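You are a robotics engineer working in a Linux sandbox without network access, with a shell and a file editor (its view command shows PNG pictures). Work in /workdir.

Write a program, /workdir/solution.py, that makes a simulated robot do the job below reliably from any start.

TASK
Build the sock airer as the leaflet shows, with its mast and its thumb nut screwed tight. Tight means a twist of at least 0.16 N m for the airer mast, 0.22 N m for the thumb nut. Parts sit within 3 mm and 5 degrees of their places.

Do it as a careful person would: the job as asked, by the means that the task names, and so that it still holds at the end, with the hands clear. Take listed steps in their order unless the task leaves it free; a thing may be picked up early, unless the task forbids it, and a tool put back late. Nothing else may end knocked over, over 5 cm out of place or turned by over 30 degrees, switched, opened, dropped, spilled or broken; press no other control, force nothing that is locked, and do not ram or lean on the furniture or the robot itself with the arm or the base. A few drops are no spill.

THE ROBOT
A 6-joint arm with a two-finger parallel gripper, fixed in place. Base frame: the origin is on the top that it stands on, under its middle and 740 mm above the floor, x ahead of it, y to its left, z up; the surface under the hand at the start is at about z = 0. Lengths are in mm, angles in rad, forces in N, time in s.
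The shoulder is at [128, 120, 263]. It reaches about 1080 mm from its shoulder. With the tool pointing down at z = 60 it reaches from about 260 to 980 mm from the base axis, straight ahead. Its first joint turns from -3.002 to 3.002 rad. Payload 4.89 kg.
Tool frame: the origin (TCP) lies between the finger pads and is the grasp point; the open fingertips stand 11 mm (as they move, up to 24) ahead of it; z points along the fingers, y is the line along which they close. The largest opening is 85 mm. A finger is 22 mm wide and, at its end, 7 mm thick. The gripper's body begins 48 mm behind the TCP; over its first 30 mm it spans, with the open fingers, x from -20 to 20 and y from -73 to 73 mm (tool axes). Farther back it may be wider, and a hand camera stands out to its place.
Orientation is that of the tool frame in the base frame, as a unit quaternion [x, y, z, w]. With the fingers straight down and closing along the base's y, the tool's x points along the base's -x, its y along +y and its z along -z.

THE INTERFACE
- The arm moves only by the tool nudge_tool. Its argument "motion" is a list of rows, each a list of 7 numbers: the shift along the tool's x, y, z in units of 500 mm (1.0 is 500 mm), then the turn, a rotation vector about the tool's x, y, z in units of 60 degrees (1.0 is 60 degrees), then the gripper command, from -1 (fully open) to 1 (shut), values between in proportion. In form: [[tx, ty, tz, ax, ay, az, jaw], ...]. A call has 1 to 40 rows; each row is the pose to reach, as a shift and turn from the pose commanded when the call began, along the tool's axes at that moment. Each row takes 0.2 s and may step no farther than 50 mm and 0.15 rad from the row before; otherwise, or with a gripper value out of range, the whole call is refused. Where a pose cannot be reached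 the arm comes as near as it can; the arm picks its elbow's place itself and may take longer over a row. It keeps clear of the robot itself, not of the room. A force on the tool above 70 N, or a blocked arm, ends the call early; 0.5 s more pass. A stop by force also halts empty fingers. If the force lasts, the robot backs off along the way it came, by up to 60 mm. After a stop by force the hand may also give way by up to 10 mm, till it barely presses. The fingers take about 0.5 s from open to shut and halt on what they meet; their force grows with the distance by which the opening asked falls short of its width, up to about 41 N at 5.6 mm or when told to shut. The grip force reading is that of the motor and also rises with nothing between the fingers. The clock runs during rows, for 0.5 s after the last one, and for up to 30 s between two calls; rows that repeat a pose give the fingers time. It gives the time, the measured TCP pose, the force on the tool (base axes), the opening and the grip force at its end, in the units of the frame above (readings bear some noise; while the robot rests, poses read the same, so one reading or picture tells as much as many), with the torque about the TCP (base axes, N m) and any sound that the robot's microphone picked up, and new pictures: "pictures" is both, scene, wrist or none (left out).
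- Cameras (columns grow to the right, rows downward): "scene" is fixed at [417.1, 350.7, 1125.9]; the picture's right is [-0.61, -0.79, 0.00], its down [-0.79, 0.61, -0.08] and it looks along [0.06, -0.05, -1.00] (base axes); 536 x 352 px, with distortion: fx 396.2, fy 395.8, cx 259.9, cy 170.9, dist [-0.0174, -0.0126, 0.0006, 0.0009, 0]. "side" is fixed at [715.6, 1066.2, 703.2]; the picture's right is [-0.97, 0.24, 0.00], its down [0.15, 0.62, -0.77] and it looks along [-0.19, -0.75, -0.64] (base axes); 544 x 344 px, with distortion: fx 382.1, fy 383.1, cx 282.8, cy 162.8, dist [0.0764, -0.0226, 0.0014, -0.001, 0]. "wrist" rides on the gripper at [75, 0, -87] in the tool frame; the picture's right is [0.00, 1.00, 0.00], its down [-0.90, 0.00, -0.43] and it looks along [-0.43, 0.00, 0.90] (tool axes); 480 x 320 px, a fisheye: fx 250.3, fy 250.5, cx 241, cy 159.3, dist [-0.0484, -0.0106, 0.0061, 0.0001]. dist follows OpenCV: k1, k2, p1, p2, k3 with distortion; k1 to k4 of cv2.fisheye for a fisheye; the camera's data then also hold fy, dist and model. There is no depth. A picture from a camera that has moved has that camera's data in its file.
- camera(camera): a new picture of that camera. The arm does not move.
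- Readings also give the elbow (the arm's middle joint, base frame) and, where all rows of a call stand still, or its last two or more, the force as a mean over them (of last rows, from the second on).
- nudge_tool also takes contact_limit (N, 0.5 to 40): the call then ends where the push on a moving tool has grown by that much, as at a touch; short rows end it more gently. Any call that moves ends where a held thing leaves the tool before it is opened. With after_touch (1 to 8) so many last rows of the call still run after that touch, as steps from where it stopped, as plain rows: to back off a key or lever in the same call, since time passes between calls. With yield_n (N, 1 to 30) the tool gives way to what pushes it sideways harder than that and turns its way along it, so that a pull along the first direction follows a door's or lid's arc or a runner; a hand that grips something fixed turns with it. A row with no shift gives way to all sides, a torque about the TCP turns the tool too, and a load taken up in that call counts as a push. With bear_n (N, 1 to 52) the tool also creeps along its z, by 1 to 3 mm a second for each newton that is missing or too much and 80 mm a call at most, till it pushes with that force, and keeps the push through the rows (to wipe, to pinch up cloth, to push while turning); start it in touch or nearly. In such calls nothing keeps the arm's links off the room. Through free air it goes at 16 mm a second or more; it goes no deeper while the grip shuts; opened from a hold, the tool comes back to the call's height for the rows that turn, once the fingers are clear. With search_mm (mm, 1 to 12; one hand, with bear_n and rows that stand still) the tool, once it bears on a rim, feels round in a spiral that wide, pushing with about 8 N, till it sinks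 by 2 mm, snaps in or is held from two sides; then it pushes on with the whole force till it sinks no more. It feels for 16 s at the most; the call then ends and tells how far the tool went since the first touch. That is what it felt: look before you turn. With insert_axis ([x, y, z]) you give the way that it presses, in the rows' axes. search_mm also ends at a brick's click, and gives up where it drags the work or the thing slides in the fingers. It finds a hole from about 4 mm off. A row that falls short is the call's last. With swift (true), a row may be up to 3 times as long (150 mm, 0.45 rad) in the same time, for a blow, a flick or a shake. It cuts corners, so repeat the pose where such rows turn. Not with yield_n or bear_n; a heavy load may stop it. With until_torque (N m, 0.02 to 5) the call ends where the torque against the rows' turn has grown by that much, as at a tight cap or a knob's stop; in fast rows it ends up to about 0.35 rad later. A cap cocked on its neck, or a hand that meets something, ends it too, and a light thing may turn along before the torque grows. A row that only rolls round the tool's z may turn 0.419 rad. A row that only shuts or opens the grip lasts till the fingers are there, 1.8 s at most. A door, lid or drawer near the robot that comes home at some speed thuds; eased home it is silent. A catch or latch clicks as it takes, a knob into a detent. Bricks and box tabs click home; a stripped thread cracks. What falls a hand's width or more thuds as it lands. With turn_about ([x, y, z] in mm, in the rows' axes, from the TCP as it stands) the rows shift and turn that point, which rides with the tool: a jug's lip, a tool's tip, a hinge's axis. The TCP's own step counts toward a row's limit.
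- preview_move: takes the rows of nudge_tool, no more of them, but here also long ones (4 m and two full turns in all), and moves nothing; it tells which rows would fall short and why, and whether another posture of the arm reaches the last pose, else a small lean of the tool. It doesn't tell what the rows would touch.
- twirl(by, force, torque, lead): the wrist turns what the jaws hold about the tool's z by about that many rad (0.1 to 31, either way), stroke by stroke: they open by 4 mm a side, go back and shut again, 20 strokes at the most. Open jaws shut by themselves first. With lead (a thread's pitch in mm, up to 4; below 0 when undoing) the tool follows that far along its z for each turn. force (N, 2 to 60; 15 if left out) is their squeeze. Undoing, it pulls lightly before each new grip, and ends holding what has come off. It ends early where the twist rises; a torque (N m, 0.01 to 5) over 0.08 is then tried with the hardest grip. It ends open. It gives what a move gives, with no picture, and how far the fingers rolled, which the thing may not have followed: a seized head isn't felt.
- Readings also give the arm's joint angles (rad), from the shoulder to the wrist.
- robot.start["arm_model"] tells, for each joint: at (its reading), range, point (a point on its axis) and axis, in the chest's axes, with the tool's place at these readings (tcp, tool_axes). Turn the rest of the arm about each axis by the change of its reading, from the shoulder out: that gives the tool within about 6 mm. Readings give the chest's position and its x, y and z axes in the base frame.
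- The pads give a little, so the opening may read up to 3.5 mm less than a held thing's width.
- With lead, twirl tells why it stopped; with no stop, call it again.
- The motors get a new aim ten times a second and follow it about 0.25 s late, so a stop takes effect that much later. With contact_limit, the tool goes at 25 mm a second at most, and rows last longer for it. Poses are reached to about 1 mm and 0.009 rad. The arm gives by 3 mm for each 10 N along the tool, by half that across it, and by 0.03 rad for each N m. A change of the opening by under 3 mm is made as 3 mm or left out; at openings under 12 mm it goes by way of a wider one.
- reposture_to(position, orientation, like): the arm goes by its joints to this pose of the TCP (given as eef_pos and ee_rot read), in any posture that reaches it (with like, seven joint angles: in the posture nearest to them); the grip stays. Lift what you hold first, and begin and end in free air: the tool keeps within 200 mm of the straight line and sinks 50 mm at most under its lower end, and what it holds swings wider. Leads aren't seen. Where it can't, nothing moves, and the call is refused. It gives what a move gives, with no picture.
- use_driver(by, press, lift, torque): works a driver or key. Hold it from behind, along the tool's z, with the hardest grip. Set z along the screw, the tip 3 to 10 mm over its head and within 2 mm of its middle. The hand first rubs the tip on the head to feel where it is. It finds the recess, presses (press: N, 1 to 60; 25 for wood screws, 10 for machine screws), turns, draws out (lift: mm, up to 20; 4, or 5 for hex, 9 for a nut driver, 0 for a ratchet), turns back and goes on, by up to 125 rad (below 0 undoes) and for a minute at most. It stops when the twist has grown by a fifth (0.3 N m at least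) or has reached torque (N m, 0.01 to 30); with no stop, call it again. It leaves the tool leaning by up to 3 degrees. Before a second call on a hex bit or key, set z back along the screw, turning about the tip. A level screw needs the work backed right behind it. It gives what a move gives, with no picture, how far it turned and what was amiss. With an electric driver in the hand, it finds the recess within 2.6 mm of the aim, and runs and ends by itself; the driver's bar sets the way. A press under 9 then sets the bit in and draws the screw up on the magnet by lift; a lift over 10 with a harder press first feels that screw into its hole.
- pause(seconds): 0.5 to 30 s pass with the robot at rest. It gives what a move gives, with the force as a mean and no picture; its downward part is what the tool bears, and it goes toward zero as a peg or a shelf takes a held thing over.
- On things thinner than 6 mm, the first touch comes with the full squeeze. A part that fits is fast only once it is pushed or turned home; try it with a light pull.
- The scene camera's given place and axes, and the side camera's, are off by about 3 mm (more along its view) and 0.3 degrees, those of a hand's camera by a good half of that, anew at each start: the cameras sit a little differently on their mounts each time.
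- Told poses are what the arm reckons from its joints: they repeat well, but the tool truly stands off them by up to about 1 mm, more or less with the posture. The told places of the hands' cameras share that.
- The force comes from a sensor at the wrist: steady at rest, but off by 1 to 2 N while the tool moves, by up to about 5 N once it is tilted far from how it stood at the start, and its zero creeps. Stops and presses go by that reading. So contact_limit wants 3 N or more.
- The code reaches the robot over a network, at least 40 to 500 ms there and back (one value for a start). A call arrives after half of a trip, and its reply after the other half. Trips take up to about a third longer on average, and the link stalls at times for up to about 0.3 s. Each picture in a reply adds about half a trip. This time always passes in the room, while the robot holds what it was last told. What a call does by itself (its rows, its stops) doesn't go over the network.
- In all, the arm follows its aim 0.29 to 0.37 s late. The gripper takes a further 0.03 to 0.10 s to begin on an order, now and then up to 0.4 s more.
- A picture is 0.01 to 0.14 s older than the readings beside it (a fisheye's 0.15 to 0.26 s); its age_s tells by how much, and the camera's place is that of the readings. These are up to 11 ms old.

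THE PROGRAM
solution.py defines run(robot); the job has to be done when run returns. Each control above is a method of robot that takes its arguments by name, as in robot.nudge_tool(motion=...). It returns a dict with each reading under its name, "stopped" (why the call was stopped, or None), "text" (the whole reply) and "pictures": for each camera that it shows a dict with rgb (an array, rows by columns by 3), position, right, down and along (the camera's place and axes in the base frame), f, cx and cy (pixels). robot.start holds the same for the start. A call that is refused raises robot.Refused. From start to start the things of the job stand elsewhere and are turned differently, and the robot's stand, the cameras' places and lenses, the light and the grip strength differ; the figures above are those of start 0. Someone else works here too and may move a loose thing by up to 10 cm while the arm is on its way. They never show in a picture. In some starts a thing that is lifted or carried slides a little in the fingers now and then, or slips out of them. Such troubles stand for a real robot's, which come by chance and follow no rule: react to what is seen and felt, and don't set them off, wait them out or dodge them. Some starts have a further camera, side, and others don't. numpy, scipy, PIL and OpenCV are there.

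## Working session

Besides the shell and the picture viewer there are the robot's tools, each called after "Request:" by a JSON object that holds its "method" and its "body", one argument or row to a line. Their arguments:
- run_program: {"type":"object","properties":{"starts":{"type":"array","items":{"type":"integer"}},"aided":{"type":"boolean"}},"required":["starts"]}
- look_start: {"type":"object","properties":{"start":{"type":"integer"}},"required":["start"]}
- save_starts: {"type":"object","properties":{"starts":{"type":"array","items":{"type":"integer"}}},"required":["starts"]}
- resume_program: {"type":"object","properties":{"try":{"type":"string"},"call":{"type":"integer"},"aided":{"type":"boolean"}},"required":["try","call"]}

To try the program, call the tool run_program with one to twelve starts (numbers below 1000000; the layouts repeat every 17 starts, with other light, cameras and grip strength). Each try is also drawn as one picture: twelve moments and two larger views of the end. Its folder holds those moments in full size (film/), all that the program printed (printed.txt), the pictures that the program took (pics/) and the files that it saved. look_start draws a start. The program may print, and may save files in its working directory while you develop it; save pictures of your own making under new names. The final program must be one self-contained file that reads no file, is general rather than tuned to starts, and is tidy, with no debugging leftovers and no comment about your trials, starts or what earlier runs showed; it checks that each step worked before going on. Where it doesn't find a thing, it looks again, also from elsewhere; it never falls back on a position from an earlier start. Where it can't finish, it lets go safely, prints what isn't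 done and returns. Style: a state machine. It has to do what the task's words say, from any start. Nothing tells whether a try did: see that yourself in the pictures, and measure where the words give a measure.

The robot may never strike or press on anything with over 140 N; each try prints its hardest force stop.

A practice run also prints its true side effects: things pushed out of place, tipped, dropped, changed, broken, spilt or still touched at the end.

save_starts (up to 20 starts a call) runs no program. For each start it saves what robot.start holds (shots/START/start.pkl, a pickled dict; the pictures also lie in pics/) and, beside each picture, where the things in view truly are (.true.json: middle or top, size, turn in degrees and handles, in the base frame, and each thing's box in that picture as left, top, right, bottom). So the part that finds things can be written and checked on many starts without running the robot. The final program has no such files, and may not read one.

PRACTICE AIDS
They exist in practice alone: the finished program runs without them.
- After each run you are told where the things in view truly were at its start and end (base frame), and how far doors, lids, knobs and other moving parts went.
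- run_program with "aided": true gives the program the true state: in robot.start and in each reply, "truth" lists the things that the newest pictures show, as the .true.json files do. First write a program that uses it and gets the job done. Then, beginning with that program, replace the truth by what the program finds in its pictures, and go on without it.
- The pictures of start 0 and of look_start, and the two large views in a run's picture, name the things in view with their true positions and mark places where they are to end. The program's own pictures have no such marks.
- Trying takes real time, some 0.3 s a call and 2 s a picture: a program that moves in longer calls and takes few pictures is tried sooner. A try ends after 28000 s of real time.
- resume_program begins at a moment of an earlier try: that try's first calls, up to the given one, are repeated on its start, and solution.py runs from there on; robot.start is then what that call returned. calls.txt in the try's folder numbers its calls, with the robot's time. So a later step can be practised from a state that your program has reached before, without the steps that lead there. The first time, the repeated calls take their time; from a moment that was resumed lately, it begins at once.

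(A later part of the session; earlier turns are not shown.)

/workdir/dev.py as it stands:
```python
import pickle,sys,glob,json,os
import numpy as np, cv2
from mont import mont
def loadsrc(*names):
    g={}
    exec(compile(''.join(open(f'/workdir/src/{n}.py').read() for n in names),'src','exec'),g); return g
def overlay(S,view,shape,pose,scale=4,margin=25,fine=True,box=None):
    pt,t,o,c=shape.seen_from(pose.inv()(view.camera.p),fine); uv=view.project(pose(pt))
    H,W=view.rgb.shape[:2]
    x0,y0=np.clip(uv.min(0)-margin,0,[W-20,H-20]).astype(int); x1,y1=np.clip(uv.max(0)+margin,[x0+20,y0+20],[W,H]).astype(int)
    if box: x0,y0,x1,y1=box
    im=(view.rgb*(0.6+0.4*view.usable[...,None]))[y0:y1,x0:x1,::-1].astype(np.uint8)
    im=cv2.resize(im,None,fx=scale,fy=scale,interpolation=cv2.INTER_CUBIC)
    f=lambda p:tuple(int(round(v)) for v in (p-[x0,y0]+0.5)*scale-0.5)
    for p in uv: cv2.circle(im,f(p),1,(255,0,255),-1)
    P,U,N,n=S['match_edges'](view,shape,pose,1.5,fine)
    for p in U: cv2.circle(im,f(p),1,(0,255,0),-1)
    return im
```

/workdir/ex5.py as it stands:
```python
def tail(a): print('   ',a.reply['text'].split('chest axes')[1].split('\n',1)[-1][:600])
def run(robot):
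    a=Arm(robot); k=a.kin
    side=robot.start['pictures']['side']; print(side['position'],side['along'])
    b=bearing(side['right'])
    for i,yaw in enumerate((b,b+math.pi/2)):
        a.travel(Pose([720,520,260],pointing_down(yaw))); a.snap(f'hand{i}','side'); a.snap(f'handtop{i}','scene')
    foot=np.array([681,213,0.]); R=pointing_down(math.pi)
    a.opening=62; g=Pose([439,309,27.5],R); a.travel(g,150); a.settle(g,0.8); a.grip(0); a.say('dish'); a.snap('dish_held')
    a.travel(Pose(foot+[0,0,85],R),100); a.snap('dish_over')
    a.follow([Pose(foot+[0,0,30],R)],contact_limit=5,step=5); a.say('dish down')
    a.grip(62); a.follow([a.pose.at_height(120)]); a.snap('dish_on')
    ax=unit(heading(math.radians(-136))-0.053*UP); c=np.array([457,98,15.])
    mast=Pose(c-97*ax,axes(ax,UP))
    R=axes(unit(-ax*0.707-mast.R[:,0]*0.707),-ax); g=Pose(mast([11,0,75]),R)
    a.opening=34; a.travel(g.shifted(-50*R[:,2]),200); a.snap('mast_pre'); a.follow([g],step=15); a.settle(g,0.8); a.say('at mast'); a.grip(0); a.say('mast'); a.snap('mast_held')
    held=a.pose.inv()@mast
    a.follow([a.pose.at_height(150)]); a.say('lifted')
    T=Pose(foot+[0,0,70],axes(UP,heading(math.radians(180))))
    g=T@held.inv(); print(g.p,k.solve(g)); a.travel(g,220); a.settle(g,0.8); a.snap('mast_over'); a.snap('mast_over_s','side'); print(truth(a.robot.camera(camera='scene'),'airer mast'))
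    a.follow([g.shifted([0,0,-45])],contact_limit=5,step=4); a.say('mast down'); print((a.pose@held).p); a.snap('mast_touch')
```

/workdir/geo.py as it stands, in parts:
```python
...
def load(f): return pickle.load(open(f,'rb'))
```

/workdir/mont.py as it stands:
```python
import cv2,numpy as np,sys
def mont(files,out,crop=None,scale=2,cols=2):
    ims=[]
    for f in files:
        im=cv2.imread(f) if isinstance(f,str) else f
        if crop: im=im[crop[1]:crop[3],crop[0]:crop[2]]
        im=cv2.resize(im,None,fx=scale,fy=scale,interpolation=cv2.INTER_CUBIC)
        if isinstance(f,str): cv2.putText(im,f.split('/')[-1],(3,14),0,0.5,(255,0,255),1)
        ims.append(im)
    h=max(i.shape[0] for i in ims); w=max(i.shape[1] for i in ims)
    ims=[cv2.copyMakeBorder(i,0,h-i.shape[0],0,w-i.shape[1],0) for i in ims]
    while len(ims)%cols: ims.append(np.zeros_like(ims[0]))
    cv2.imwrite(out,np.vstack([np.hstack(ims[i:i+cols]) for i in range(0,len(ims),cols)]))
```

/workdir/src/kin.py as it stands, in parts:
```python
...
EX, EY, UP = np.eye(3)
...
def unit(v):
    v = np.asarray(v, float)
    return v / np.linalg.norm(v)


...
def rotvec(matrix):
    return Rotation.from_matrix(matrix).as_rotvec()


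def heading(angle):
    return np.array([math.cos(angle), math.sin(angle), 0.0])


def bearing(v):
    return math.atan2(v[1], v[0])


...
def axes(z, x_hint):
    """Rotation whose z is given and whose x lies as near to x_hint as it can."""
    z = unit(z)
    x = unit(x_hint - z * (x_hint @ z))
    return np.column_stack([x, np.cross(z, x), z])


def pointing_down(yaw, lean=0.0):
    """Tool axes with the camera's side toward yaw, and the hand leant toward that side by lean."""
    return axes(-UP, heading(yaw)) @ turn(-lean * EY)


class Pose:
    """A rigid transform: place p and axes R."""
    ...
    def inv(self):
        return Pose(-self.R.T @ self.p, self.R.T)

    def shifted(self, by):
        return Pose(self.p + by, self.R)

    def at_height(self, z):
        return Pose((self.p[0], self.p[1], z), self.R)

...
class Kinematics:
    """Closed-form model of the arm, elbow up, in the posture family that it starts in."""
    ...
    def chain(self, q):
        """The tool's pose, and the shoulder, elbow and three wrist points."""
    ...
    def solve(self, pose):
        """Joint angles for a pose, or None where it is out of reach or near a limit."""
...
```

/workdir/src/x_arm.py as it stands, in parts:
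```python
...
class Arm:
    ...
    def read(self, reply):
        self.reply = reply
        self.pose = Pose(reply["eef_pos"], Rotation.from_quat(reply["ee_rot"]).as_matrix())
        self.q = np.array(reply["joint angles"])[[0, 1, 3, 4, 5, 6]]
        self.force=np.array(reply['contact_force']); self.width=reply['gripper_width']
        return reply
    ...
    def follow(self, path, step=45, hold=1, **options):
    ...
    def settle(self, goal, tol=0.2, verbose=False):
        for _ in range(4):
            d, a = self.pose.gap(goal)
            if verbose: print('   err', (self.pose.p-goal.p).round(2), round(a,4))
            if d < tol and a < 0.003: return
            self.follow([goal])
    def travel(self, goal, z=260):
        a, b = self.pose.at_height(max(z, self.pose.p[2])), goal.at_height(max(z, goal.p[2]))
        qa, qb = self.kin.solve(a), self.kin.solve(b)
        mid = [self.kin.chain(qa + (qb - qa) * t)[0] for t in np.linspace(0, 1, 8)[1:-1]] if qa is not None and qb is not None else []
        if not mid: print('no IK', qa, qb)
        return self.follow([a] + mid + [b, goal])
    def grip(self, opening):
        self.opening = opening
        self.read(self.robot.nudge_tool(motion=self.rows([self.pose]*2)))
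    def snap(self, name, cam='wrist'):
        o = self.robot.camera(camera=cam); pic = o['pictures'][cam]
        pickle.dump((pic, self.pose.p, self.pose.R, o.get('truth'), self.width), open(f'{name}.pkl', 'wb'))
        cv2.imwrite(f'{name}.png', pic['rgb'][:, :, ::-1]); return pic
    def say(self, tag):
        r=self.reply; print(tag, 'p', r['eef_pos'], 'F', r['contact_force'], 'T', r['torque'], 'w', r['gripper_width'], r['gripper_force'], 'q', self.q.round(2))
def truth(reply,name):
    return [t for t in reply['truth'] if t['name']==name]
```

```bash
cd /workdir && cat > t3.py <<'EOF'
from dev import *
import re, collections
S=loadsrc('kin','x_model'); globals().update(S)
st=pickle.load(open('shots/2/start.pkl','rb')); k=Kinematics(st); print(k.range)
out=pickle.load(open('runs/010_start2/prev.pkl','rb'))
print(collections.Counter(re.sub(r'[-\d.]+','#',t)[:140] for *_,t in out).most_common())
def segd(p,a,b):
    t=np.clip((p-a)@(b-a)/((b-a)@(b-a)),0,1); return np.linalg.norm(p-a-t*(b-a))
rows=[]
for p,R,q,t in out:
    pose,(o,e,w1,w2,w3)=k.chain(q); side=heading(q[0]+np.pi/2)
    ok=t.startswith('every')
    dcol=min(np.hypot(*(x-o)[:2]) for x in (w1,w2,w3))
    rows.append((ok,q[2],q[3],q[4],np.hypot(*(w1-o)[:2]),w1[2],np.hypot(*(w3-o)[:2]),w3[2],np.hypot(*(p-o)[:2]),p[2],q[1],t[18:110]))
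for r in sorted(rows,key=lambda r:-r[1])[:150]:
    if not r[0] or r[1]>2.5: print(int(r[0]),np.round(r[1:-1],2).tolist(),r[-1] if not r[0] else '')
print([ (np.round(r[1:-1],2).tolist(),r[-1]) for r in sorted(rows,key=lambda r:-r[1])[150:] if not r[0]])
EOF
python3 t3.py | cut -c1-200 | head -150
```

```text
[[-2.96706  2.96706]
 [-1.65806  1.95477]
 [ 0.03491  2.86234]
 [-1.15192  4.76475]
 [-2.96706  2.96706]
 [-3.05433  3.05433]]
[('every row is in reach', 289), ("would fall short: row # (row #: the arm would meet the robot's body; short by # mm and # rad; no clear posture reaches the last pose from he", 50), ('would fall shor
0 [2.8, 3.87, 1.72, 140.72, 286.27, 247.25, 360.51, 398.01, 200.0, 0.24] row 4 (row 4: the arm would meet the robot's body; short by 4.0 mm and 0.035 rad; no clear p
0 [2.8, 3.43, 1.97, 142.51, 240.1, 276.86, 247.78, 262.59, 25.0, 0.56] row 4 (row 4: the arm would meet the robot's body; short by 9.0 mm and 0.087 rad; no clear p
0 [2.79, 4.3, 1.58, 132.23, 204.13, 248.87, 267.43, 386.39, 80.0, 0.82] row 4 (row 4: the arm would meet the robot's body; short by 11.0 mm and 0.035 rad; no clear 
1 [2.79, 2.84, 2.37, 145.88, 271.09, 276.37, 242.31, 196.78, 80.0, 0.34] 
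0 [2.79, 3.64, 2.26, 134.96, 206.11, 270.41, 211.4, 245.54, 25.0, 0.8] row 4 (row 4: the arm would meet the robot's body; short by 12.0 mm and 0.14 rad; no clear p
0 [2.79, 3.21, 1.6, 146.85, 263.99, 280.88, 266.87, 284.16, 25.0, 0.39] row 4 (row 4: the arm would meet the robot's body; short by 59.0 mm and 2.793 rad; no clear 
1 [2.79, 3.67, 1.21, 143.16, 223.92, 275.51, 246.07, 364.05, 25.0, 0.67] 
0 [2.78, 4.45, 1.13, 109.9, 163.12, 237.5, 213.94, 387.85, 25.0, 1.14] row 4 (row 4: the arm would meet the robot's body; short by 73.0 mm and 0.14 rad; no clear p
0 [2.78, 3.31, 1.22, 149.29, 248.84, 283.02, 252.04, 336.42, 25.0, 0.49] row 4 (row 4: the arm would meet the robot's body; short by 136.0 mm and 0.244 rad; no clear
1 [2.78, 2.92, 1.26, 114.16, 362.25, 243.99, 406.52, 370.14, 200.0, -0.32] 
0 [2.78, 2.9, 1.83, 151.26, 274.05, 283.06, 254.21, 215.19, 25.0, 0.33] row 4 (row 4: the arm would meet the robot's body; short by 62.0 mm and 3.683 rad; another p
0 [2.77, 2.93, 2.23, 130.33, 347.89, 261.66, 381.0, 288.53, 200.0, -0.18] row 4 (row 4: joint 6 at its end (1 is at the shoulder); short by 8.0 mm and 0.349 rad; anot
1 [2.77, 3.28, 2.38, 148.58, 311.13, 274.64, 352.38, 311.4, 200.0, 0.08] 
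0 [2.77, 3.75, 1.81, 155.12, 244.21, 278.65, 289.54, 358.98, 80.0, 0.52] row 4 (row 4: joint 6 at its end (1 is at the shoulder); short by 5.0 mm and 0.506 rad; anot
1 [2.76, 3.27, 1.16, 156.18, 246.16, 289.15, 246.67, 345.99, 25.0, 0.51] 
1 [2.76, 2.98, 1.5, 156.95, 275.19, 289.39, 265.15, 277.71, 25.0, 0.32] 
1 [2.76, 2.4, 1.39, 140.09, 336.25, 271.7, 308.99, 247.27, 80.0, -0.08] 
0 [2.76, 3.21, 1.69, 158.1, 261.24, 290.79, 265.26, 288.03, 25.0, 0.41] row 4 (row 4: joint 6 at its end (1 is at the shoulder); short by 5.0 mm and 0.244 rad; anot
1 [2.76, 3.08, 2.08, 158.69, 249.07, 290.25, 233.12, 224.33, 25.0, 0.49] 
0 [2.76, 3.46, 2.42, 145.36, 196.4, 278.9, 183.66, 229.22, 25.0, 0.83] row 4 (row 4: the arm would meet the robot's body; short by 10.0 mm and 0.052 rad; no clear 
1 [2.75, 2.45, 1.25, 160.71, 266.33, 273.48, 203.3, 230.5, 25.0, 0.38] 
1 [2.75, 3.02, 1.5, 161.0, 272.64, 293.23, 265.81, 287.83, 25.0, 0.34] 
0 [2.74, 3.12, 1.59, 165.08, 266.99, 297.07, 267.02, 295.28, 25.0, 0.37] row 4 (row 4: the arm would meet the robot's body; short by 24.0 mm and 0.0 rad; no clear po
1 [2.74, 1.94, 1.56, 35.87, 424.35, 190.08, 439.32, 218.78, 200.0, -0.96] 
1 [2.74, 3.42, 1.27, 163.7, 239.53, 294.93, 253.73, 360.3, 25.0, 0.54] 
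0 [2.74, 3.37, 1.22, 153.18, 326.16, 269.96, 384.64, 426.42, 200.0, 0.01] row 3, 4 (row 3: joint 6 at its end (1 is at the shoulder); short by 45.0 mm and 1.274 rad; 
1 [2.74, 2.65, 1.85, 112.03, 385.46, 246.0, 419.0, 291.9, 200.0, -0.43] 
0 [2.74, 3.21, 1.03, 164.64, 238.76, 296.47, 231.86, 360.0, 25.0, 0.54] row 4 (row 4: the arm would meet the robot's body; short by 55.0 mm and 0.157 rad; no clear 
1 [2.73, 3.22, 0.93, 165.51, 228.69, 296.87, 217.23, 370.14, 25.0, 0.6] 
0 [2.73, 3.87, 2.38, 142.73, 172.48, 275.98, 189.88, 273.42, 25.0, 0.96] row 4 (row 4: the arm would meet the robot's body; short by 29.0 mm and 0.07 rad; no clear p
0 [2.73, 2.87, 1.28, 169.06, 272.48, 298.73, 251.94, 299.19, 25.0, 0.34] row 4 (row 4: the arm would meet the robot's body; short by 110.0 mm and 0.401 rad; no clear
0 [2.73, 2.32, 1.74, 151.75, 338.43, 279.99, 304.4, 189.33, 80.0, -0.06] row 4 (row 4: the arm would meet the robot's body; short by 52.0 mm and 3.787 rad; another p
1 [2.73, 3.12, 1.61, 171.24, 265.81, 302.57, 266.85, 300.73, 25.0, 0.38] 
0 [2.73, 3.17, 0.91, 168.24, 229.41, 298.83, 213.98, 369.03, 25.0, 0.59] row 4 (row 4: the arm would meet the robot's body; short by 128.0 mm and 0.541 rad; no clear
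1 [2.72, 3.28, 1.66, 172.33, 254.02, 303.04, 264.75, 318.39, 25.0, 0.45] 
1 [2.72, 2.81, 1.61, 164.35, 319.44, 296.39, 321.77, 297.01, 80.0, 0.07] 
1 [2.72, 3.52, 1.81, 171.15, 232.06, 300.28, 254.24, 329.79, 25.0, 0.58] 
1 [2.72, 2.72, 1.23, 167.11, 315.84, 298.56, 307.3, 327.66, 80.0, 0.09] 
0 [2.71, 2.72, 1.25, 175.9, 274.71, 302.12, 242.95, 288.44, 25.0, 0.33] row 3, 4 (row 3: joint 6 at its end (1 is at the shoulder); short by 47.0 mm and 1.745 rad; 
0 [2.7, 2.95, 2.16, 179.27, 244.28, 306.93, 219.26, 225.94, 25.0, 0.5] row 4 (row 4: the arm would meet the robot's body; short by 57.0 mm and 4.206 rad; another p
0 [2.7, 4.06, 2.36, 145.24, 155.51, 275.07, 186.94, 296.21, 25.0, 1.04] row 4 (row 4: the arm would meet the robot's body; short by 22.0 mm and 0.157 rad; no clear 
0 [2.7, 1.72, 1.7, 34.31, 440.66, 189.77, 440.18, 168.98, 200.0, -0.98] row 4 (row 4: the arm would meet the robot's body; short by 39.0 mm and 0.297 rad; no clear 
0 [2.7, 1.7, 1.57, 30.08, 441.51, 186.81, 442.05, 188.14, 200.0, -1.01] row 4 (row 4: the arm would meet the robot's body; short by 32.0 mm and 3.473 rad; no clear 
1 [2.7, 2.88, 2.22, 179.64, 240.5, 304.84, 206.71, 208.92, 25.0, 0.52] 
1 [2.7, 2.5, 1.7, 180.86, 284.08, 301.06, 237.87, 189.04, 25.0, 0.28] 
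0 [2.7, 2.9, 2.03, 182.46, 258.5, 310.54, 236.87, 234.74, 25.0, 0.42] row 4 (row 4: the arm would meet the robot's body; short by 56.0 mm and 3.77 rad; another po
0 [2.7, 1.57, 1.56, 15.85, 446.04, 177.13, 441.83, 172.27, 200.0, -1.09] row 4 (row 4: the arm would meet the robot's body; short by 49.0 mm and 0.349 rad; no clear 
0 [2.69, 2.84, 1.4, 177.35, 314.77, 308.02, 318.37, 335.32, 80.0, 0.12] row 4 (row 4: joint 6 at its end (1 is at the shoulder); short by 6.0 mm and 0.279 rad; anot
1 [2.69, 1.72, 1.29, 56.47, 441.62, 205.66, 431.44, 240.52, 200.0, -0.86] 
1 [2.68, 2.82, 1.68, 187.9, 279.27, 316.25, 262.04, 267.7, 25.0, 0.31] 
0 [2.68, 2.65, 1.86, 179.33, 321.89, 309.29, 310.75, 261.25, 80.0, 0.08] row 4 (row 4: joint 6 at its end (1 is at the shoulder); short by 7.0 mm and 0.471 rad; anot
0 [2.68, 2.55, 1.55, 175.14, 334.01, 305.12, 319.39, 276.49, 80.0, 0.02] row 4 (row 4: the arm would meet the robot's body; short by 75.0 mm and 0.035 rad; no clear 
0 [2.68, 2.47, 2.03, 134.95, 396.59, 269.22, 413.85, 272.29, 200.0, -0.38] row 4 (row 4: the arm would meet the robot's body; short by 62.0 mm and 0.314 rad; no clear 
1 [2.68, 2.4, 1.51, 117.42, 413.28, 253.31, 435.54, 307.15, 200.0, -0.51] 
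0 [2.68, 3.2, 1.47, 190.64, 256.65, 319.78, 264.95, 348.59, 25.0, 0.44] row 4 (row 4: the arm would meet the robot's body; short by 113.0 mm and 0.209 rad; no clear
1 [2.68, 4.28, 1.38, 173.24, 181.8, 279.57, 251.14, 448.14, 80.0, 0.84] 
1 [2.67, 3.7, 2.19, 178.76, 191.69, 306.61, 216.16, 324.05, 25.0, 0.78] 
1 [2.67, 2.76, 1.57, 184.07, 322.35, 314.14, 322.05, 313.65, 80.0, 0.09] 
0 [2.67, 2.27, 1.43, 111.38, 421.38, 249.31, 436.86, 298.63, 200.0, -0.56] row 4 (row 4: joint 6 at its end (1 is at the shoulder); short by 27.0 mm and 1.274 rad; ano
1 [2.67, 2.93, 2.3, 190.66, 227.76, 315.28, 195.57, 229.08, 25.0, 0.59] 
1 [2.66, 3.22, 2.19, 192.02, 225.63, 321.27, 221.61, 284.17, 25.0, 0.6] 
1 [2.66, 2.76, 1.81, 188.27, 318.03, 317.91, 315.36, 292.54, 80.0, 0.12] 
1 [2.66, 2.87, 1.65, 195.67, 276.86, 323.96, 264.44, 288.89, 25.0, 0.33] 
1 [2.66, 2.7, 1.79, 149.73, 389.87, 278.48, 423.05, 332.84, 200.0, -0.3] 
1 [2.66, 3.42, 2.0, 193.28, 225.67, 321.23, 242.26, 330.19, 25.0, 0.59] 
1 [2.66, 1.71, 0.94, 120.12, 419.99, 249.75, 377.62, 304.07, 200.0, -0.51] 
0 [2.66, 2.76, 1.44, 197.8, 280.62, 324.55, 259.47, 295.98, 25.0, 0.32] row 4 (row 4: joint 6 at its end (1 is at the shoulder); short by 8.0 mm and 0.628 rad; anot
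1 [2.66, 2.92, 1.89, 198.61, 265.66, 326.62, 253.09, 275.23, 25.0, 0.39] 
1 [2.65, 3.5, 1.35, 196.33, 227.17, 322.16, 253.07, 400.57, 25.0, 0.59] 
1 [2.65, 4.21, 1.8, 184.27, 184.56, 290.34, 252.67, 425.46, 80.0, 0.81] 
1 [2.65, 2.57, 1.35, 192.2, 328.97, 320.41, 313.52, 315.4, 80.0, 0.08] 
0 [2.64, 3.24, 2.31, 196.58, 210.24, 325.22, 202.56, 284.22, 25.0, 0.67] row 4 (row 4: the arm would meet the robot's body; short by 73.0 mm and 0.244 rad; no clear 
1 [2.64, 4.04, 1.77, 184.0, 175.61, 300.95, 227.62, 402.05, 25.0, 0.85] 
1 [2.64, 3.9, 1.82, 189.77, 188.29, 309.35, 233.88, 392.95, 25.0, 0.78] 
1 [2.64, 2.62, 1.64, 193.11, 329.76, 321.94, 320.44, 294.67, 80.0, 0.07] 
0 [2.64, 4.25, 2.04, 168.79, 146.25, 284.8, 202.82, 373.99, 25.0, 1.01] row 4 (row 4: the arm would meet the robot's body; short by 15.0 mm and 0.087 rad; no clear 
1 [2.64, 3.02, 1.67, 202.06, 301.36, 329.28, 317.62, 357.16, 80.0, 0.22] 
1 [2.64, 2.64, 1.57, 196.06, 329.16, 324.74, 321.3, 307.14, 80.0, 0.08] 
1 [2.64, 2.76, 1.43, 165.04, 388.05, 291.13, 423.89, 382.66, 200.0, -0.24] 
0 [2.63, 3.76, 1.0, 201.56, 214.22, 319.65, 260.62, 466.9, 80.0, 0.65] row 4 (row 4: joint 6 at its end (1 is at the shoulder); short by 22.0 mm and 1.047 rad; ano
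1 [2.63, 2.08, 1.24, 122.93, 431.13, 260.13, 428.92, 304.37, 200.0, -0.53] 
1 [2.63, 2.75, 1.64, 207.96, 281.42, 334.12, 261.82, 284.27, 25.0, 0.32] 
1 [2.63, 2.85, 1.75, 209.2, 274.48, 336.17, 260.84, 290.22, 25.0, 0.35] 
1 [2.63, 2.66, 1.39, 200.5, 324.87, 328.8, 317.22, 333.84, 80.0, 0.11] 
0 [2.63, 3.11, 2.19, 197.44, 336.6, 317.91, 378.52, 370.72, 200.0, 0.05] row 4 (row 4: joint 6 at its end (1 is at the shoulder); short by 27.0 mm and 0.942 rad; ano
1 [2.62, 2.8, 1.75, 210.73, 276.89, 337.08, 259.78, 283.7, 25.0, 0.34] 
0 [2.62, 2.38, 1.34, 213.11, 276.63, 325.28, 221.19, 251.49, 25.0, 0.35] row 4 (row 4: the arm would meet the robot's body; short by 95.0 mm and 0.75 rad; no clear p
1 [2.62, 2.85, 0.85, 210.98, 229.62, 333.39, 196.18, 382.43, 25.0, 0.57] 
1 [2.62, 2.97, 2.35, 208.93, 217.78, 333.35, 190.66, 261.06, 25.0, 0.62] 
1 [2.62, 1.72, 1.21, 112.03, 445.31, 247.29, 416.45, 262.64, 200.0, -0.61] 
1 [2.62, 2.67, 1.62, 204.2, 326.8, 332.32, 321.47, 316.25, 80.0, 0.11] 
0 [2.62, 2.55, 2.37, 187.43, 366.39, 317.16, 368.55, 293.77, 200.0, -0.09] row 4 (row 4: the arm would meet the robot's body; short by 82.0 mm and 3.019 rad; another p
0 [2.62, 1.88, 0.93, 149.63, 416.27, 278.03, 381.93, 330.63, 200.0, -0.39] row 3, 4 (row 3: joint 6 at its end (1 is at the shoulder); short by 23.0 mm and 1.326 rad; 
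1 [2.62, 2.01, 1.52, 116.31, 443.29, 254.49, 441.67, 258.39, 200.0, -0.59] 
1 [2.62, 2.31, 1.85, 214.52, 268.47, 321.07, 204.9, 159.15, 25.0, 0.39] 
1 [2.61, 2.73, 1.68, 206.77, 322.44, 334.79, 320.6, 321.03, 80.0, 0.13] 
1 [2.61, 2.9, 1.64, 182.62, 376.84, 304.44, 418.97, 392.76, 200.0, -0.14] 
1 [2.61, 2.27, 0.76, 179.74, 381.82, 308.96, 365.11, 397.57, 200.0, -0.17] 
1 [2.61, 3.03, 1.66, 215.42, 264.72, 342.74, 266.03, 337.73, 25.0, 0.4] 
1 [2.61, 1.94, 1.55, 111.76, 447.79, 250.48, 441.52, 240.77, 200.0, -0.61] 
0 [2.61, 3.37, 1.36, 215.13, 234.53, 340.33, 256.04, 408.15, 25.0, 0.55] row 4 (row 4: the arm would meet the robot's body; short by 131.0 mm and 0.105 rad; no clear
1 [2.61, 2.63, 1.56, 206.74, 329.46, 334.47, 321.21, 317.55, 80.0, 0.1] 
1 [2.61, 3.21, 1.6, 217.23, 284.23, 340.74, 312.24, 401.23, 80.0, 0.32] 
1 [2.61, 3.01, 1.56, 218.75, 266.58, 345.82, 267.03, 348.07, 25.0, 0.4] 
1 [2.6, 2.75, 0.86, 217.12, 232.49, 336.61, 192.4, 375.79, 25.0, 0.55] 
1 [2.6, 3.07, 1.15, 218.44, 283.57, 344.52, 298.35, 420.61, 80.0, 0.32] 
1 [2.6, 3.11, 1.5, 219.37, 258.68, 346.15, 265.87, 368.6, 25.0, 0.43] 
1 [2.6, 2.65, 1.38, 219.64, 281.06, 343.04, 253.36, 308.01, 25.0, 0.33] 
0 [2.6, 4.05, 2.34, 182.6, 139.07, 304.18, 181.79, 348.84, 25.0, 1.01] row 4 (row 4: joint 6 at its end (1 is at the shoulder); short by 3.0 mm and 0.175 rad; anot
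1 [2.6, 3.59, 2.25, 208.38, 186.0, 333.94, 208.47, 348.62, 25.0, 0.77] 
0 [2.59, 2.52, 1.37, 222.45, 282.22, 341.94, 243.22, 288.12, 25.0, 0.33] row 4 (row 4: the arm would meet the robot's body; short by 33.0 mm and 0.087 rad; no clear 
1 [2.59, 2.09, 2.08, 219.64, 304.2, 322.9, 237.02, 152.42, 80.0, 0.23] 
1 [2.59, 1.93, 1.83, 130.51, 444.77, 265.96, 431.93, 212.15, 200.0, -0.53] 
0 [2.59, 2.19, 0.94, 172.86, 406.54, 303.29, 393.69, 371.13, 200.0, -0.28] row 4 (row 4: joint 6 at its end (1 is at the shoulder); short by 34.0 mm and 1.292 rad; no 
0 [2.59, 4.4, 1.44, 180.93, 129.9, 286.69, 198.83, 450.62, 25.0, 1.05] row 4 (row 4: the arm would meet the robot's body; short by 44.0 mm and 0.297 rad; no clear 
1 [2.59, 1.75, 1.43, 115.01, 456.12, 251.22, 433.61, 230.45, 200.0, -0.62] 
0 [2.59, 3.86, 1.03, 205.98, 170.89, 325.63, 212.92, 463.19, 25.0, 0.84] row 4 (row 4: joint 6 at its end (1 is at the shoulder); short by 15.0 mm and 0.454 rad; ano
1 [2.58, 1.76, 1.61, 117.02, 457.43, 253.23, 436.52, 206.16, 200.0, -0.61] 
1 [2.58, 2.57, 1.52, 216.18, 332.15, 342.77, 319.99, 320.94, 80.0, 0.11] 
1 [2.58, 3.95, 1.7, 219.84, 203.21, 326.25, 266.33, 460.89, 80.0, 0.69] 
1 [2.58, 2.68, 1.06, 228.72, 257.96, 349.55, 224.03, 355.46, 25.0, 0.44] 
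0 [2.58, 4.28, 1.97, 189.85, 134.55, 299.11, 197.75, 410.09, 25.0, 1.02] row 4 (row 4: joint 6 at its end (1 is at the shoulder); short by 4.0 mm and 0.332 rad; anot
1 [2.58, 2.38, 1.32, 218.3, 333.62, 341.03, 303.16, 310.89, 80.0, 0.11] 
1 [2.57, 2.61, 1.66, 230.64, 284.66, 352.9, 255.94, 280.74, 25.0, 0.33] 
1 [2.57, 2.8, 1.1, 232.05, 257.05, 355.89, 235.28, 373.75, 25.0, 0.45] 
0 [2.57, 2.86, 1.74, 232.03, 271.98, 357.66, 262.3, 322.03, 25.0, 0.38] row 3, 4 (row 3: joint 6 at its end (1 is at the shoulder); short by 34.0 mm and 1.239 rad; 
1 [2.57, 3.93, 1.65, 216.06, 177.14, 329.51, 229.97, 443.87, 25.0, 0.8] 
0 [2.57, 2.94, 1.91, 230.14, 297.43, 355.88, 307.38, 356.56, 80.0, 0.27] row 4 (row 4: the arm would meet the robot's body; short by 35.0 mm and 0.035 rad; no clear 
1 [2.57, 3.37, 1.59, 230.99, 234.53, 354.23, 259.4, 408.76, 25.0, 0.55] 
1 [2.57, 2.16, 1.6, 152.63, 439.65, 285.99, 441.89, 287.64, 200.0, -0.43] 
0 [2.57, 2.23, 1.57, 220.06, 341.8, 338.99, 300.92, 251.96, 80.0, 0.08] row 3, 4 (row 3: the arm would meet the robot's body; short by 23.0 mm and 0.105 rad; no cle
0 [2.57, 2.4, 1.08, 184.81, 406.5, 314.59, 413.48, 388.33, 200.0, -0.24] row 4 (row 4: the arm would meet the robot's body; short by 63.0 mm and 0.279 rad; no clear 
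1 [2.57, 2.99, 1.57, 234.3, 265.73, 360.19, 267.03, 363.05, 25.0, 0.41] 
1 [2.57, 2.69, 2.19, 233.76, 244.92, 353.15, 207.99, 254.12, 25.0, 0.5] 
1 [2.56, 3.09, 1.56, 235.33, 258.38, 360.87, 266.29, 379.41, 25.0, 0.44] 
1 [2.56, 2.35, 1.48, 223.18, 339.94, 345.63, 309.82, 291.61, 80.0, 0.09] 
0 [2.56, 3.14, 1.6, 236.01, 253.46, 361.14, 265.25, 385.31, 25.0, 0.47] row 4 (row 4: joint 6 at its end (1 is at the shoulder); short by 14.0 mm and 0.785 rad; ano
0 [2.56, 2.47, 2.17, 236.52, 246.82, 347.16, 192.06, 210.98, 25.0, 0.49] row 3, 4 (row 3: the arm would meet the robot's body; short by 60.0 mm and 2.862 rad; anothe
1 [2.56, 3.03, 1.5, 237.11, 262.34, 362.74, 266.23, 378.18, 25.0, 0.43] 
1 [2.56, 1.9, 2.28, 187.82, 408.96, 309.59, 367.96, 204.89, 200.0, -0.23] 
1 [2.55, 3.06, 2.35, 233.33, 209.46, 358.39, 195.41, 310.31, 25.0, 0.65] 
1 [2.55, 2.05, 1.24, 232.51, 320.72, 337.62, 257.31, 268.15, 80.0, 0.18] 
1 [2.55, 3.57, 1.32, 234.0, 209.03, 353.93, 244.43, 453.94, 25.0, 0.65] 
```

```bash
cd /workdir && cat > t3.py <<'EOF'
from dev import *
import re, collections
S=loadsrc('kin','x_model'); globals().update(S)
st=pickle.load(open('shots/2/start.pkl','rb')); k=Kinematics(st)
out=pickle.load(open('runs/010_start2/prev.pkl','rb'))
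home=Pose([450,0,260],pointing_down(math.pi)); q0=k.solve(home)
def segd(p,a,b):
    t=np.clip((p-a)@(b-a)/((b-a)@(b-a)),0,1); return np.linalg.norm(p-a-t*(b-a))
rows=[]
for p,R,q,t in out:
    rv=[rotvec(home.R.T@k.chain(q0+(q-q0)*s)[0].R) for s in (0,.25,.5,.75,1)]
    if max(np.linalg.norm(np.diff(rv,axis=0),axis=1))>2: continue
    pose,(o,e,w1,w2,w3)=k.chain(q); side=heading(q[0]+np.pi/2)
    ok=t.startswith('every')
    cam=pose([80,0,-105])
    rows.append((ok,q[1],q[2],q[3],q[4],q[5],np.hypot(*(w1-o)[:2]),w1[2],np.hypot(*(w3-o)[:2]),w3[2],*p,*cam,re.sub(r'.*?\(','',t,1)[:70]))
print(len(rows))
for r in sorted(rows,key=lambda r:-r[2]):
    if not r[0]: print(np.round(r[1:6],2).tolist(),np.round(r[6:-1]).astype(int).tolist(),r[-1])
EOF
python3 t3.py | cut -c1-200 | head -150
```

```text
337
[0.24, 2.8, 3.87, 1.72, 0.45] [141, 286, 247, 361, 446, -95, 200, 363, 6, 213] row 4: the arm would meet the robot's body; short by 4.0 mm and 0.035 
[0.56, 2.8, 3.43, 1.97, -2.44] [143, 240, 277, 248, 294, 118, 25, 346, 128, 146] row 4: the arm would meet the robot's body; short by 9.0 mm and 0.087 
[0.82, 2.79, 4.3, 1.58, -0.59] [132, 204, 249, 267, 344, 262, 80, 252, 176, 119] row 4: the arm would meet the robot's body; short by 11.0 mm and 0.035
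[0.8, 2.79, 3.64, 2.26, 2.86] [135, 206, 270, 211, 303, -35, 25, 381, 45, 96] row 4: the arm would meet the robot's body; short by 12.0 mm and 0.14 
[1.14, 2.78, 4.45, 1.13, -0.13] [110, 163, 237, 214, 340, 269, 25, 232, 203, 63] row 4: the arm would meet the robot's body; short by 73.0 mm and 0.14 
[0.49, 2.78, 3.31, 1.22, -2.86] [149, 249, 283, 252, 33, -335, 25, -60, -347, 118] row 4: the arm would meet the robot's body; short by 136.0 mm and 0.24
[0.52, 2.77, 3.75, 1.81, 2.61] [155, 244, 279, 290, 407, -91, 80, 454, -42, 194] row 4: joint 6 at its end (1 is at the shoulder); short by 5.0 mm and 
[0.83, 2.76, 3.46, 2.42, 1.3] [145, 196, 279, 184, 247, 133, 25, 138, 206, 39] row 4: the arm would meet the robot's body; short by 10.0 mm and 0.052
[0.37, 2.74, 3.12, 1.59, -1.68] [165, 267, 297, 267, 138, -285, 25, 61, -278, 131] row 4: the arm would meet the robot's body; short by 24.0 mm and 0.0 r
[0.54, 2.74, 3.21, 1.03, -2.85] [165, 239, 296, 232, 161, -345, 25, 57, -380, 98] row 4: the arm would meet the robot's body; short by 55.0 mm and 0.157
[0.96, 2.73, 3.87, 2.38, -1.8] [143, 172, 276, 190, 140, -262, 25, 157, -248, 155] row 4: the arm would meet the robot's body; short by 29.0 mm and 0.07 
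[0.34, 2.73, 2.87, 1.28, -0.77] [169, 272, 299, 252, 61, -299, 25, 26, -214, 120] row 4: the arm would meet the robot's body; short by 110.0 mm and 0.40
[0.59, 2.73, 3.17, 0.91, -0.45] [168, 229, 299, 214, 95, -367, 25, 73, -259, 97] row 4: the arm would meet the robot's body; short by 128.0 mm and 0.54
[1.04, 2.7, 4.06, 2.36, 1.45] [145, 156, 275, 187, 348, -67, 25, 347, 64, 39] row 4: the arm would meet the robot's body; short by 22.0 mm and 0.157
[-0.98, 2.7, 1.72, 1.7, 1.75] [34, 441, 190, 440, 207, 84, 200, 234, 172, 294] row 4: the arm would meet the robot's body; short by 39.0 mm and 0.297
[-1.09, 2.7, 1.57, 1.56, -2.6] [16, 446, 177, 442, 227, -41, 200, 218, -125, 302] row 4: the arm would meet the robot's body; short by 49.0 mm and 0.349
[0.02, 2.68, 2.55, 1.55, -2.27] [175, 334, 305, 319, 36, -275, 80, -54, -293, 175] row 4: the arm would meet the robot's body; short by 75.0 mm and 0.035
[-0.38, 2.68, 2.47, 2.03, 2.14] [135, 397, 269, 414, 200, 233, 200, 134, 322, 271] row 4: the arm would meet the robot's body; short by 62.0 mm and 0.314
[0.44, 2.68, 3.2, 1.47, -1.11] [191, 257, 320, 265, 12, -345, 25, -31, -263, 119] row 4: the arm would meet the robot's body; short by 113.0 mm and 0.20
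[0.67, 2.64, 3.24, 2.31, 0.32] [197, 210, 325, 203, 41, -284, 25, 127, -209, 91] row 4: the arm would meet the robot's body; short by 73.0 mm and 0.244
[1.01, 2.64, 4.25, 2.04, 2.58] [169, 146, 285, 203, 335, 253, 25, 292, 329, 124] row 4: the arm would meet the robot's body; short by 15.0 mm and 0.087
[0.35, 2.62, 2.38, 1.34, 0.54] [213, 277, 325, 221, 80, -251, 25, 88, -266, 156] row 4: the arm would meet the robot's body; short by 95.0 mm and 0.75 
[0.55, 2.61, 3.37, 1.36, -1.98] [215, 235, 340, 256, -6, -403, 25, -89, -358, 117] row 4: the arm would meet the robot's body; short by 131.0 mm and 0.10
[0.33, 2.59, 2.52, 1.37, -1.32] [222, 282, 342, 243, 142, -276, 25, 47, -252, 113] row 4: the arm would meet the robot's body; short by 33.0 mm and 0.087
[1.05, 2.59, 4.4, 1.44, -2.91] [181, 130, 287, 199, 386, -311, 25, 351, -312, 152] row 4: the arm would meet the robot's body; short by 44.0 mm and 0.297
[0.27, 2.57, 2.94, 1.91, -1.55] [230, 297, 356, 307, -12, -349, 80, -45, -321, 205] row 4: the arm would meet the robot's body; short by 35.0 mm and 0.035
[0.08, 2.57, 2.23, 1.57, 0.55] [220, 342, 339, 301, -15, -241, 80, 26, -259, 204] row 3: the arm would meet the robot's body; short by 23.0 mm and 0.105
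[-0.24, 2.57, 2.4, 1.08, 0.41] [185, 407, 315, 413, 124, -383, 200, 146, -303, 302] row 4: the arm would meet the robot's body; short by 63.0 mm and 0.279
[0.5, 2.55, 3.53, 1.36, -0.54] [240, 245, 355, 291, 35, -473, 80, 24, -353, 133] row 4: the arm would meet the robot's body; short by 74.0 mm and 0.14 
[-0.39, 2.53, 1.95, 1.87, -0.82] [169, 446, 299, 428, 145, 217, 200, 146, 177, 326] row 4: the arm would meet the robot's body; short by 69.0 mm and 0.367
[-0.44, 2.52, 1.92, 1.6, 1.85] [161, 455, 292, 439, 156, 236, 200, 136, 322, 298] row 4: the arm would meet the robot's body; short by 32.0 mm and 0.105
[0.36, 2.51, 2.47, 1.76, -1.64] [256, 283, 373, 244, 117, -265, 25, 53, -308, 132] row 4: the arm would meet the robot's body; short by 43.0 mm and 0.052
[0.37, 2.48, 2.34, 1.46, -0.75] [265, 284, 377, 235, 38, -284, 25, -12, -240, 139] row 4: the arm would meet the robot's body; short by 99.0 mm and 0.332
[1.02, 2.47, 4.2, 2.12, -1.34] [227, 118, 332, 183, 115, -434, 25, 92, -337, 112] row 4: the arm would meet the robot's body; short by 98.0 mm and 0.192
[0.17, 2.46, 2.26, 1.44, -0.12] [263, 340, 381, 303, 76, -315, 80, 73, -272, 205] row 4: the arm would meet the robot's body; short by 64.0 mm and 0.262
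[0.43, 2.45, 2.29, 1.89, -0.95] [279, 272, 386, 217, 91, -241, 25, 60, -265, 151] row 4: the arm would meet the robot's body; short by 42.0 mm and 0.087
[0.27, 2.41, 2.68, 1.58, 0.33] [287, 322, 409, 322, -69, -388, 80, -2, -344, 185] row 4: the arm would meet the robot's body; short by 141.0 mm and 0.47
[0.5, 2.37, 2.41, 1.05, -0.84] [308, 258, 419, 213, 48, -396, 25, -16, -312, 104] row 4: the arm would meet the robot's body; short by 126.0 mm and 0.36
[0.36, 2.35, 2.37, 1.0, -1.79] [315, 305, 431, 272, -76, -411, 80, -171, -327, 117] row 3: the arm would meet the robot's body; short by 21.0 mm and 0.035
[0.46, 2.32, 2.44, 1.31, -0.37] [326, 279, 442, 246, 97, -395, 25, 63, -336, 138] row 4: the arm would meet the robot's body; short by 40.0 mm and 0.122
[0.53, 2.18, 2.61, 1.6, -2.12] [379, 275, 497, 266, 18, -471, 25, -61, -496, 128] row 4: the arm would meet the robot's body; short by 9.0 mm and 0.0 ra
[0.06, 2.15, 2.04, 1.47, -1.56] [340, 454, 459, 437, -63, -411, 200, -143, -367, 295] row 4: the arm would meet the robot's body; short by 135.0 mm and 0.14
[0.55, 2.15, 2.04, 1.81, 0.83] [391, 273, 489, 212, -33, -323, 25, 33, -373, 128] row 4: the arm would meet the robot's body; short by 74.0 mm and 0.297
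[0.11, 2.13, 2.2, 1.64, 0.0] [355, 444, 474, 441, -49, -450, 200, -6, -386, 307] row 4: the arm would meet the robot's body; short by 36.0 mm and 0.087
[0.1, 2.1, 1.9, 1.39, -2.11] [360, 457, 475, 428, 6, -422, 200, -102, -433, 275] row 4: the arm would meet the robot's body; short by 59.0 mm and 0.052
[0.42, 2.07, 2.21, 1.52, -0.83] [411, 340, 524, 312, 20, -463, 80, -30, -415, 193] row 4: the arm would meet the robot's body; short by 45.0 mm and 0.07 
[0.57, 2.04, 2.35, 1.64, 0.78] [427, 284, 541, 259, -64, -461, 25, 6, -466, 137] row 4: the arm would meet the robot's body; short by 97.0 mm and 0.314
[0.17, 2.01, 1.94, 1.53, -1.82] [394, 459, 509, 435, -72, -437, 200, -164, -425, 294] row 4: the arm would meet the robot's body; short by 94.0 mm and 0.052/workdir/t3.py:16: DeprecationWarning: 'count' is passed as positional argument
  rows.append((ok,q[1],q[2],q[3],q[4],q[5],np.hypot(*(w1-o)[:2]),w1[2],np.hypot(*(w3-o)[:2]),w3[2],*p,*cam,re.sub(r'.*?\(','',t,1)[:70]))
```

```bash
cd /workdir && cat >> t3.py <<'EOF'
print()
import matplotlib
EOF
cat > t3.py <<'EOF'
from dev import *
import re, collections
S=loadsrc('kin','x_model'); globals().update(S)
st=pickle.load(open('shots/2/start.pkl','rb')); k=Kinematics(st)
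out=pickle.load(open('runs/010_start2/prev.pkl','rb'))
home=Pose([450,0,260],pointing_down(math.pi)); q0=k.solve(home)
rows=[]
for p,R,q,t in out:
    rv=[rotvec(home.R.T@k.chain(q0+(q-q0)*s)[0].R) for s in (0,.25,.5,.75,1)]
    if max(np.linalg.norm(np.diff(rv,axis=0),axis=1))>2: continue
    rows.append((q[0],int(t.startswith('every')),q[1],q[2],p,t[18:24]))
for r in sorted(rows,key=lambda r:r[0]):
    if r[0]<-1.45: print(round(r[0],2),r[1],round(r[2],2),round(r[3],2),r[4].round(),r[5] if not r[1] else '')
for s in range(17):
    T=json.load(open(glob.glob(f'shots/{s}/pics/*scene*.true.json')[0])); T=T if isinstance(T,list) else T.get('things',T)
    st=pickle.load(open(f'shots/{s}/start.pkl','rb')); k=Kinematics(st)
    L=[]
    for t in T:
        if any(w in t['name'] for w in ('foot','dish','crown','airer arm','disc','mast','nut')) and 'leaf' not in t['name']:
            c=np.array(t['centre'])-k.origin; L.append((round(bearing(c)-math.asin(min(1,134/np.hypot(*c[:2]))),2),t['name'],t['centre'][:2]))
    print(s,min(L),max(L)[0])
EOF
python3 t3.py | cut -c1-200 | head -150
```

```text
-2.55 0 0.36 2.35 [ -76. -411.   80.] row 3,
-2.44 0 0.08 2.57 [ -15. -241.   80.] row 3,
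-2.37 1 -0.59 2.62 [  11. -254.  200.] 
-2.35 0 0.49 2.78 [  33. -335.   25.] row 4 
-2.35 0 0.59 2.73 [  95. -367.   25.] row 4 
-2.34 0 0.35 2.62 [  80. -251.   25.] row 4 
-2.31 0 0.34 2.73 [  61. -299.   25.] row 4 
-2.3 0 0.5 2.37 [  48. -396.   25.] row 4 
-2.25 0 0.37 2.48 [  38. -284.   25.] row 4 
-2.24 0 0.06 2.15 [ -63. -411.  200.] row 4 
-2.22 0 0.27 2.41 [ -69. -388.   80.] row 4 
-2.2 0 0.55 2.61 [  -6. -403.   25.] row 4 
-2.19 0 0.02 2.68 [  36. -275.   80.] row 4 
-2.18 0 0.17 2.01 [ -72. -437.  200.] row 4 
-2.18 0 0.44 2.68 [  12. -345.   25.] row 4 
-2.13 0 0.1 2.1 [   6. -422.  200.] row 4 
-2.1 0 -0.24 2.57 [ 124. -383.  200.] row 4 
-2.09 0 0.54 2.74 [ 161. -345.   25.] row 4 
-2.08 0 0.55 2.15 [ -33. -323.   25.] row 4 
-2.08 0 0.57 2.04 [ -64. -461.   25.] row 4 
-2.07 0 0.17 2.46 [  76. -315.   80.] row 4 
-2.06 0 0.11 2.13 [ -49. -450.  200.] row 4 
-2.04 1 0.71 1.87 [  86. -468.   25.] 
-2.02 0 0.5 2.55 [  35. -473.   80.] row 4 
-2.0 0 0.46 2.32 [  97. -395.   25.] row 4 
-1.98 0 0.42 2.07 [  20. -463.   80.] row 4 
-1.97 0 0.33 2.59 [ 142. -276.   25.] row 4 
-1.96 1 0.59 2.07 [  22. -341.   25.] 
-1.93 0 0.53 2.18 [  18. -471.   25.] row 4 
-1.93 0 0.27 2.57 [ -12. -349.   80.] row 4 
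-1.9 1 0.34 2.29 [  49. -451.   80.] 
-1.89 1 0.71 1.79 [ -27. -460.   25.] 
-1.88 1 0.4 2.32 [ -58. -369.   80.] 
-1.81 1 0.55 2.54 [ 113. -424.   25.] 
-1.8 1 0.45 2.08 [ 187. -388.   80.] 
-1.76 0 0.37 2.74 [ 138. -285.   25.] row 4 
-1.74 1 0.54 2.14 [ 117. -334.   25.] 
-1.74 1 -0.53 2.63 [ 232. -251.  200.] 
-1.73 1 0.64 2.03 [ 176. -336.   25.] 
-1.69 0 0.36 2.51 [ 117. -265.   25.] row 4 
-1.68 0 0.43 2.45 [  91. -241.   25.] row 4 
-1.68 1 0.35 2.29 [  77. -420.   80.] 
-1.68 1 0.11 2.58 [ 228. -262.   80.] 
-1.66 1 0.07 2.72 [ 159. -280.   80.] 
-1.66 1 0.48 2.43 [  59. -345.   25.] 
-1.64 1 0.55 2.57 [ 162. -396.   25.] 
-1.64 1 0.62 1.75 [ 204. -446.   80.] 
-1.64 1 0.1 2.19 [  50. -377.  200.] 
-1.62 1 0.51 2.76 [ 279. -268.   25.] 
-1.62 1 0.67 1.87 [ 219. -421.   25.] 
-1.61 1 0.46 2.33 [ 203. -406.   25.] 
-1.6 1 -0.11 2.36 [ 250. -177.  200.] 
-1.59 1 0.34 2.24 [ 152. -410.   80.] 
-1.58 1 0.4 2.42 [ 214. -326.   25.] 
-1.57 1 -0.86 2.69 [ 261. -132.  200.] 
-1.56 1 -0.34 2.53 [ 310. -187.  200.] 
-1.55 1 0.09 2.56 [ 222. -242.   80.] 
-1.54 1 0.51 2.23 [ 191. -442.   25.] 
-1.53 0 0.67 2.64 [  41. -284.   25.] row 4 
-1.53 1 0.08 2.12 [ 254. -330.  200.] 
-1.53 1 -0.62 2.59 [ 233. -152.  200.] 
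-1.52 1 0.81 2.65 [ 160. -413.   80.] 
-1.51 1 0.33 2.57 [ 187. -250.   25.] 
-1.51 1 0.38 2.75 [276. -81.  25.] 
-1.5 1 0.22 2.64 [ 192. -332.   80.] 
-1.49 1 0.21 1.96 [ 199. -434.  200.] 
-1.46 0 1.02 2.47 [ 115. -434.   25.] row 4 
0 (-1.06, 'thumb nut', [238.0, -44.0]) 0.51
1 (-1.72, 'airer mast', [91.0, -688.0]) -0.88
2 (-0.51, 'airer arm', [452.0, -66.0]) 0.54
3 (-0.8, 'airer arm', [346.0, -101.0]) 0.53
4 (-0.89, 'thumb nut', [344.0, -138.0]) 0.56
5 (-0.86, 'thumb nut', [389.0, -175.0]) 0.47
6 (-1.7, 'thumb nut', [140.0, -410.0]) -0.53
7 (-0.8, 'airer mast', [375.0, -131.0]) 0.58
8 (-0.8, 'airer arm', [346.0, -101.0]) 0.75
9 (-1.95, 'airer mast', [102.0, -254.0]) -0.39
10 (-1.39, 'airer arm', [273.0, -416.0]) -0.29
11 (-0.65, 'airer arm', [416.0, -101.0]) 0.46
12 (-0.68, 'airer mast', [359.0, -68.0]) 0.65
13 (-1.75, 'drip dish', [104.0, -513.0]) -0.88
14 (-0.78, 'thumb nut', [407.0, -157.0]) 0.53
15 (-1.42, 'thumb nut', [214.0, -124.0]) 0.58
16 (-0.62, 'airer arm', [381.0, -66.0]) 0.59
```

```bash
cd /workdir
cat > ex8.py <<'EOF'
def tail(a): print('   ',a.reply['stopped'],'|',a.reply['text'].split('chest axes')[-1].split('\n',1)[-1][:500].replace('\n',' / '))
def T(a,name):
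    t=truth(a.robot.camera(camera='scene'),name); return t[0] if t else None
def run(robot):
    a=Arm(robot); k=a.kin
    foot=np.array([681,213,0.]); R=pointing_down(math.pi)
    a.opening=62; a.travel(Pose([439,309,100],R),150); a.follow([Pose([439,309,60],R)])
    d=truth(robot.camera(camera='wrist'),'drip dish')[0]['centre']; print(d)
    g=Pose([d[0],d[1],27.5],R); a.travel(g,70); a.settle(g,0.8); a.grip(0); a.say('dish'); a.snap('dish_held')
    a.travel(Pose(foot+[0,0,85],R),100); a.snap('dish_over')
    a.follow([Pose(foot+[0,0,30],R)],contact_limit=5,step=5); a.say('dish down'); tail(a)
    a.grip(62); a.follow([a.pose.at_height(120)]); a.snap('dish_on'); print(T(a,'drip dish'))
    ax=unit(heading(math.radians(-136))-0.053*UP); c=np.array([457,98,15.])
    mast=Pose(c-97*ax,axes(ax,UP)); lean=math.radians(20)
    R=axes(unit(-ax*math.sin(lean)-mast.R[:,0]*math.cos(lean)),-ax); g=Pose(mast([9,0,75]),R); print(k.solve(g))
    a.opening=34; a.travel(g.shifted(-50*R[:,2]),200); a.snap('mast_pre'); a.follow([g],step=15); a.settle(g,0.8); a.say('at mast'); a.grip(0); a.say('mast'); a.snap('mast_held')
    held=a.pose.inv()@mast
    a.follow([a.pose.at_height(150)]); a.say('lifted'); a.read(robot.pause(seconds=1)); a.say('weigh')
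    for deg in range(0,360,30):
        Tm=Pose(foot+[0,0,70],axes(UP,heading(math.radians(deg)))); q=k.solve(Tm@held.inv()); print(deg,None if q is None else (q.round(2),[c.round() for c in k.chain(q)[1][2:]]))
EOF
cat src/kin.py src/x_arm.py ex8.py > solution.py
```

```text
(no output)
```

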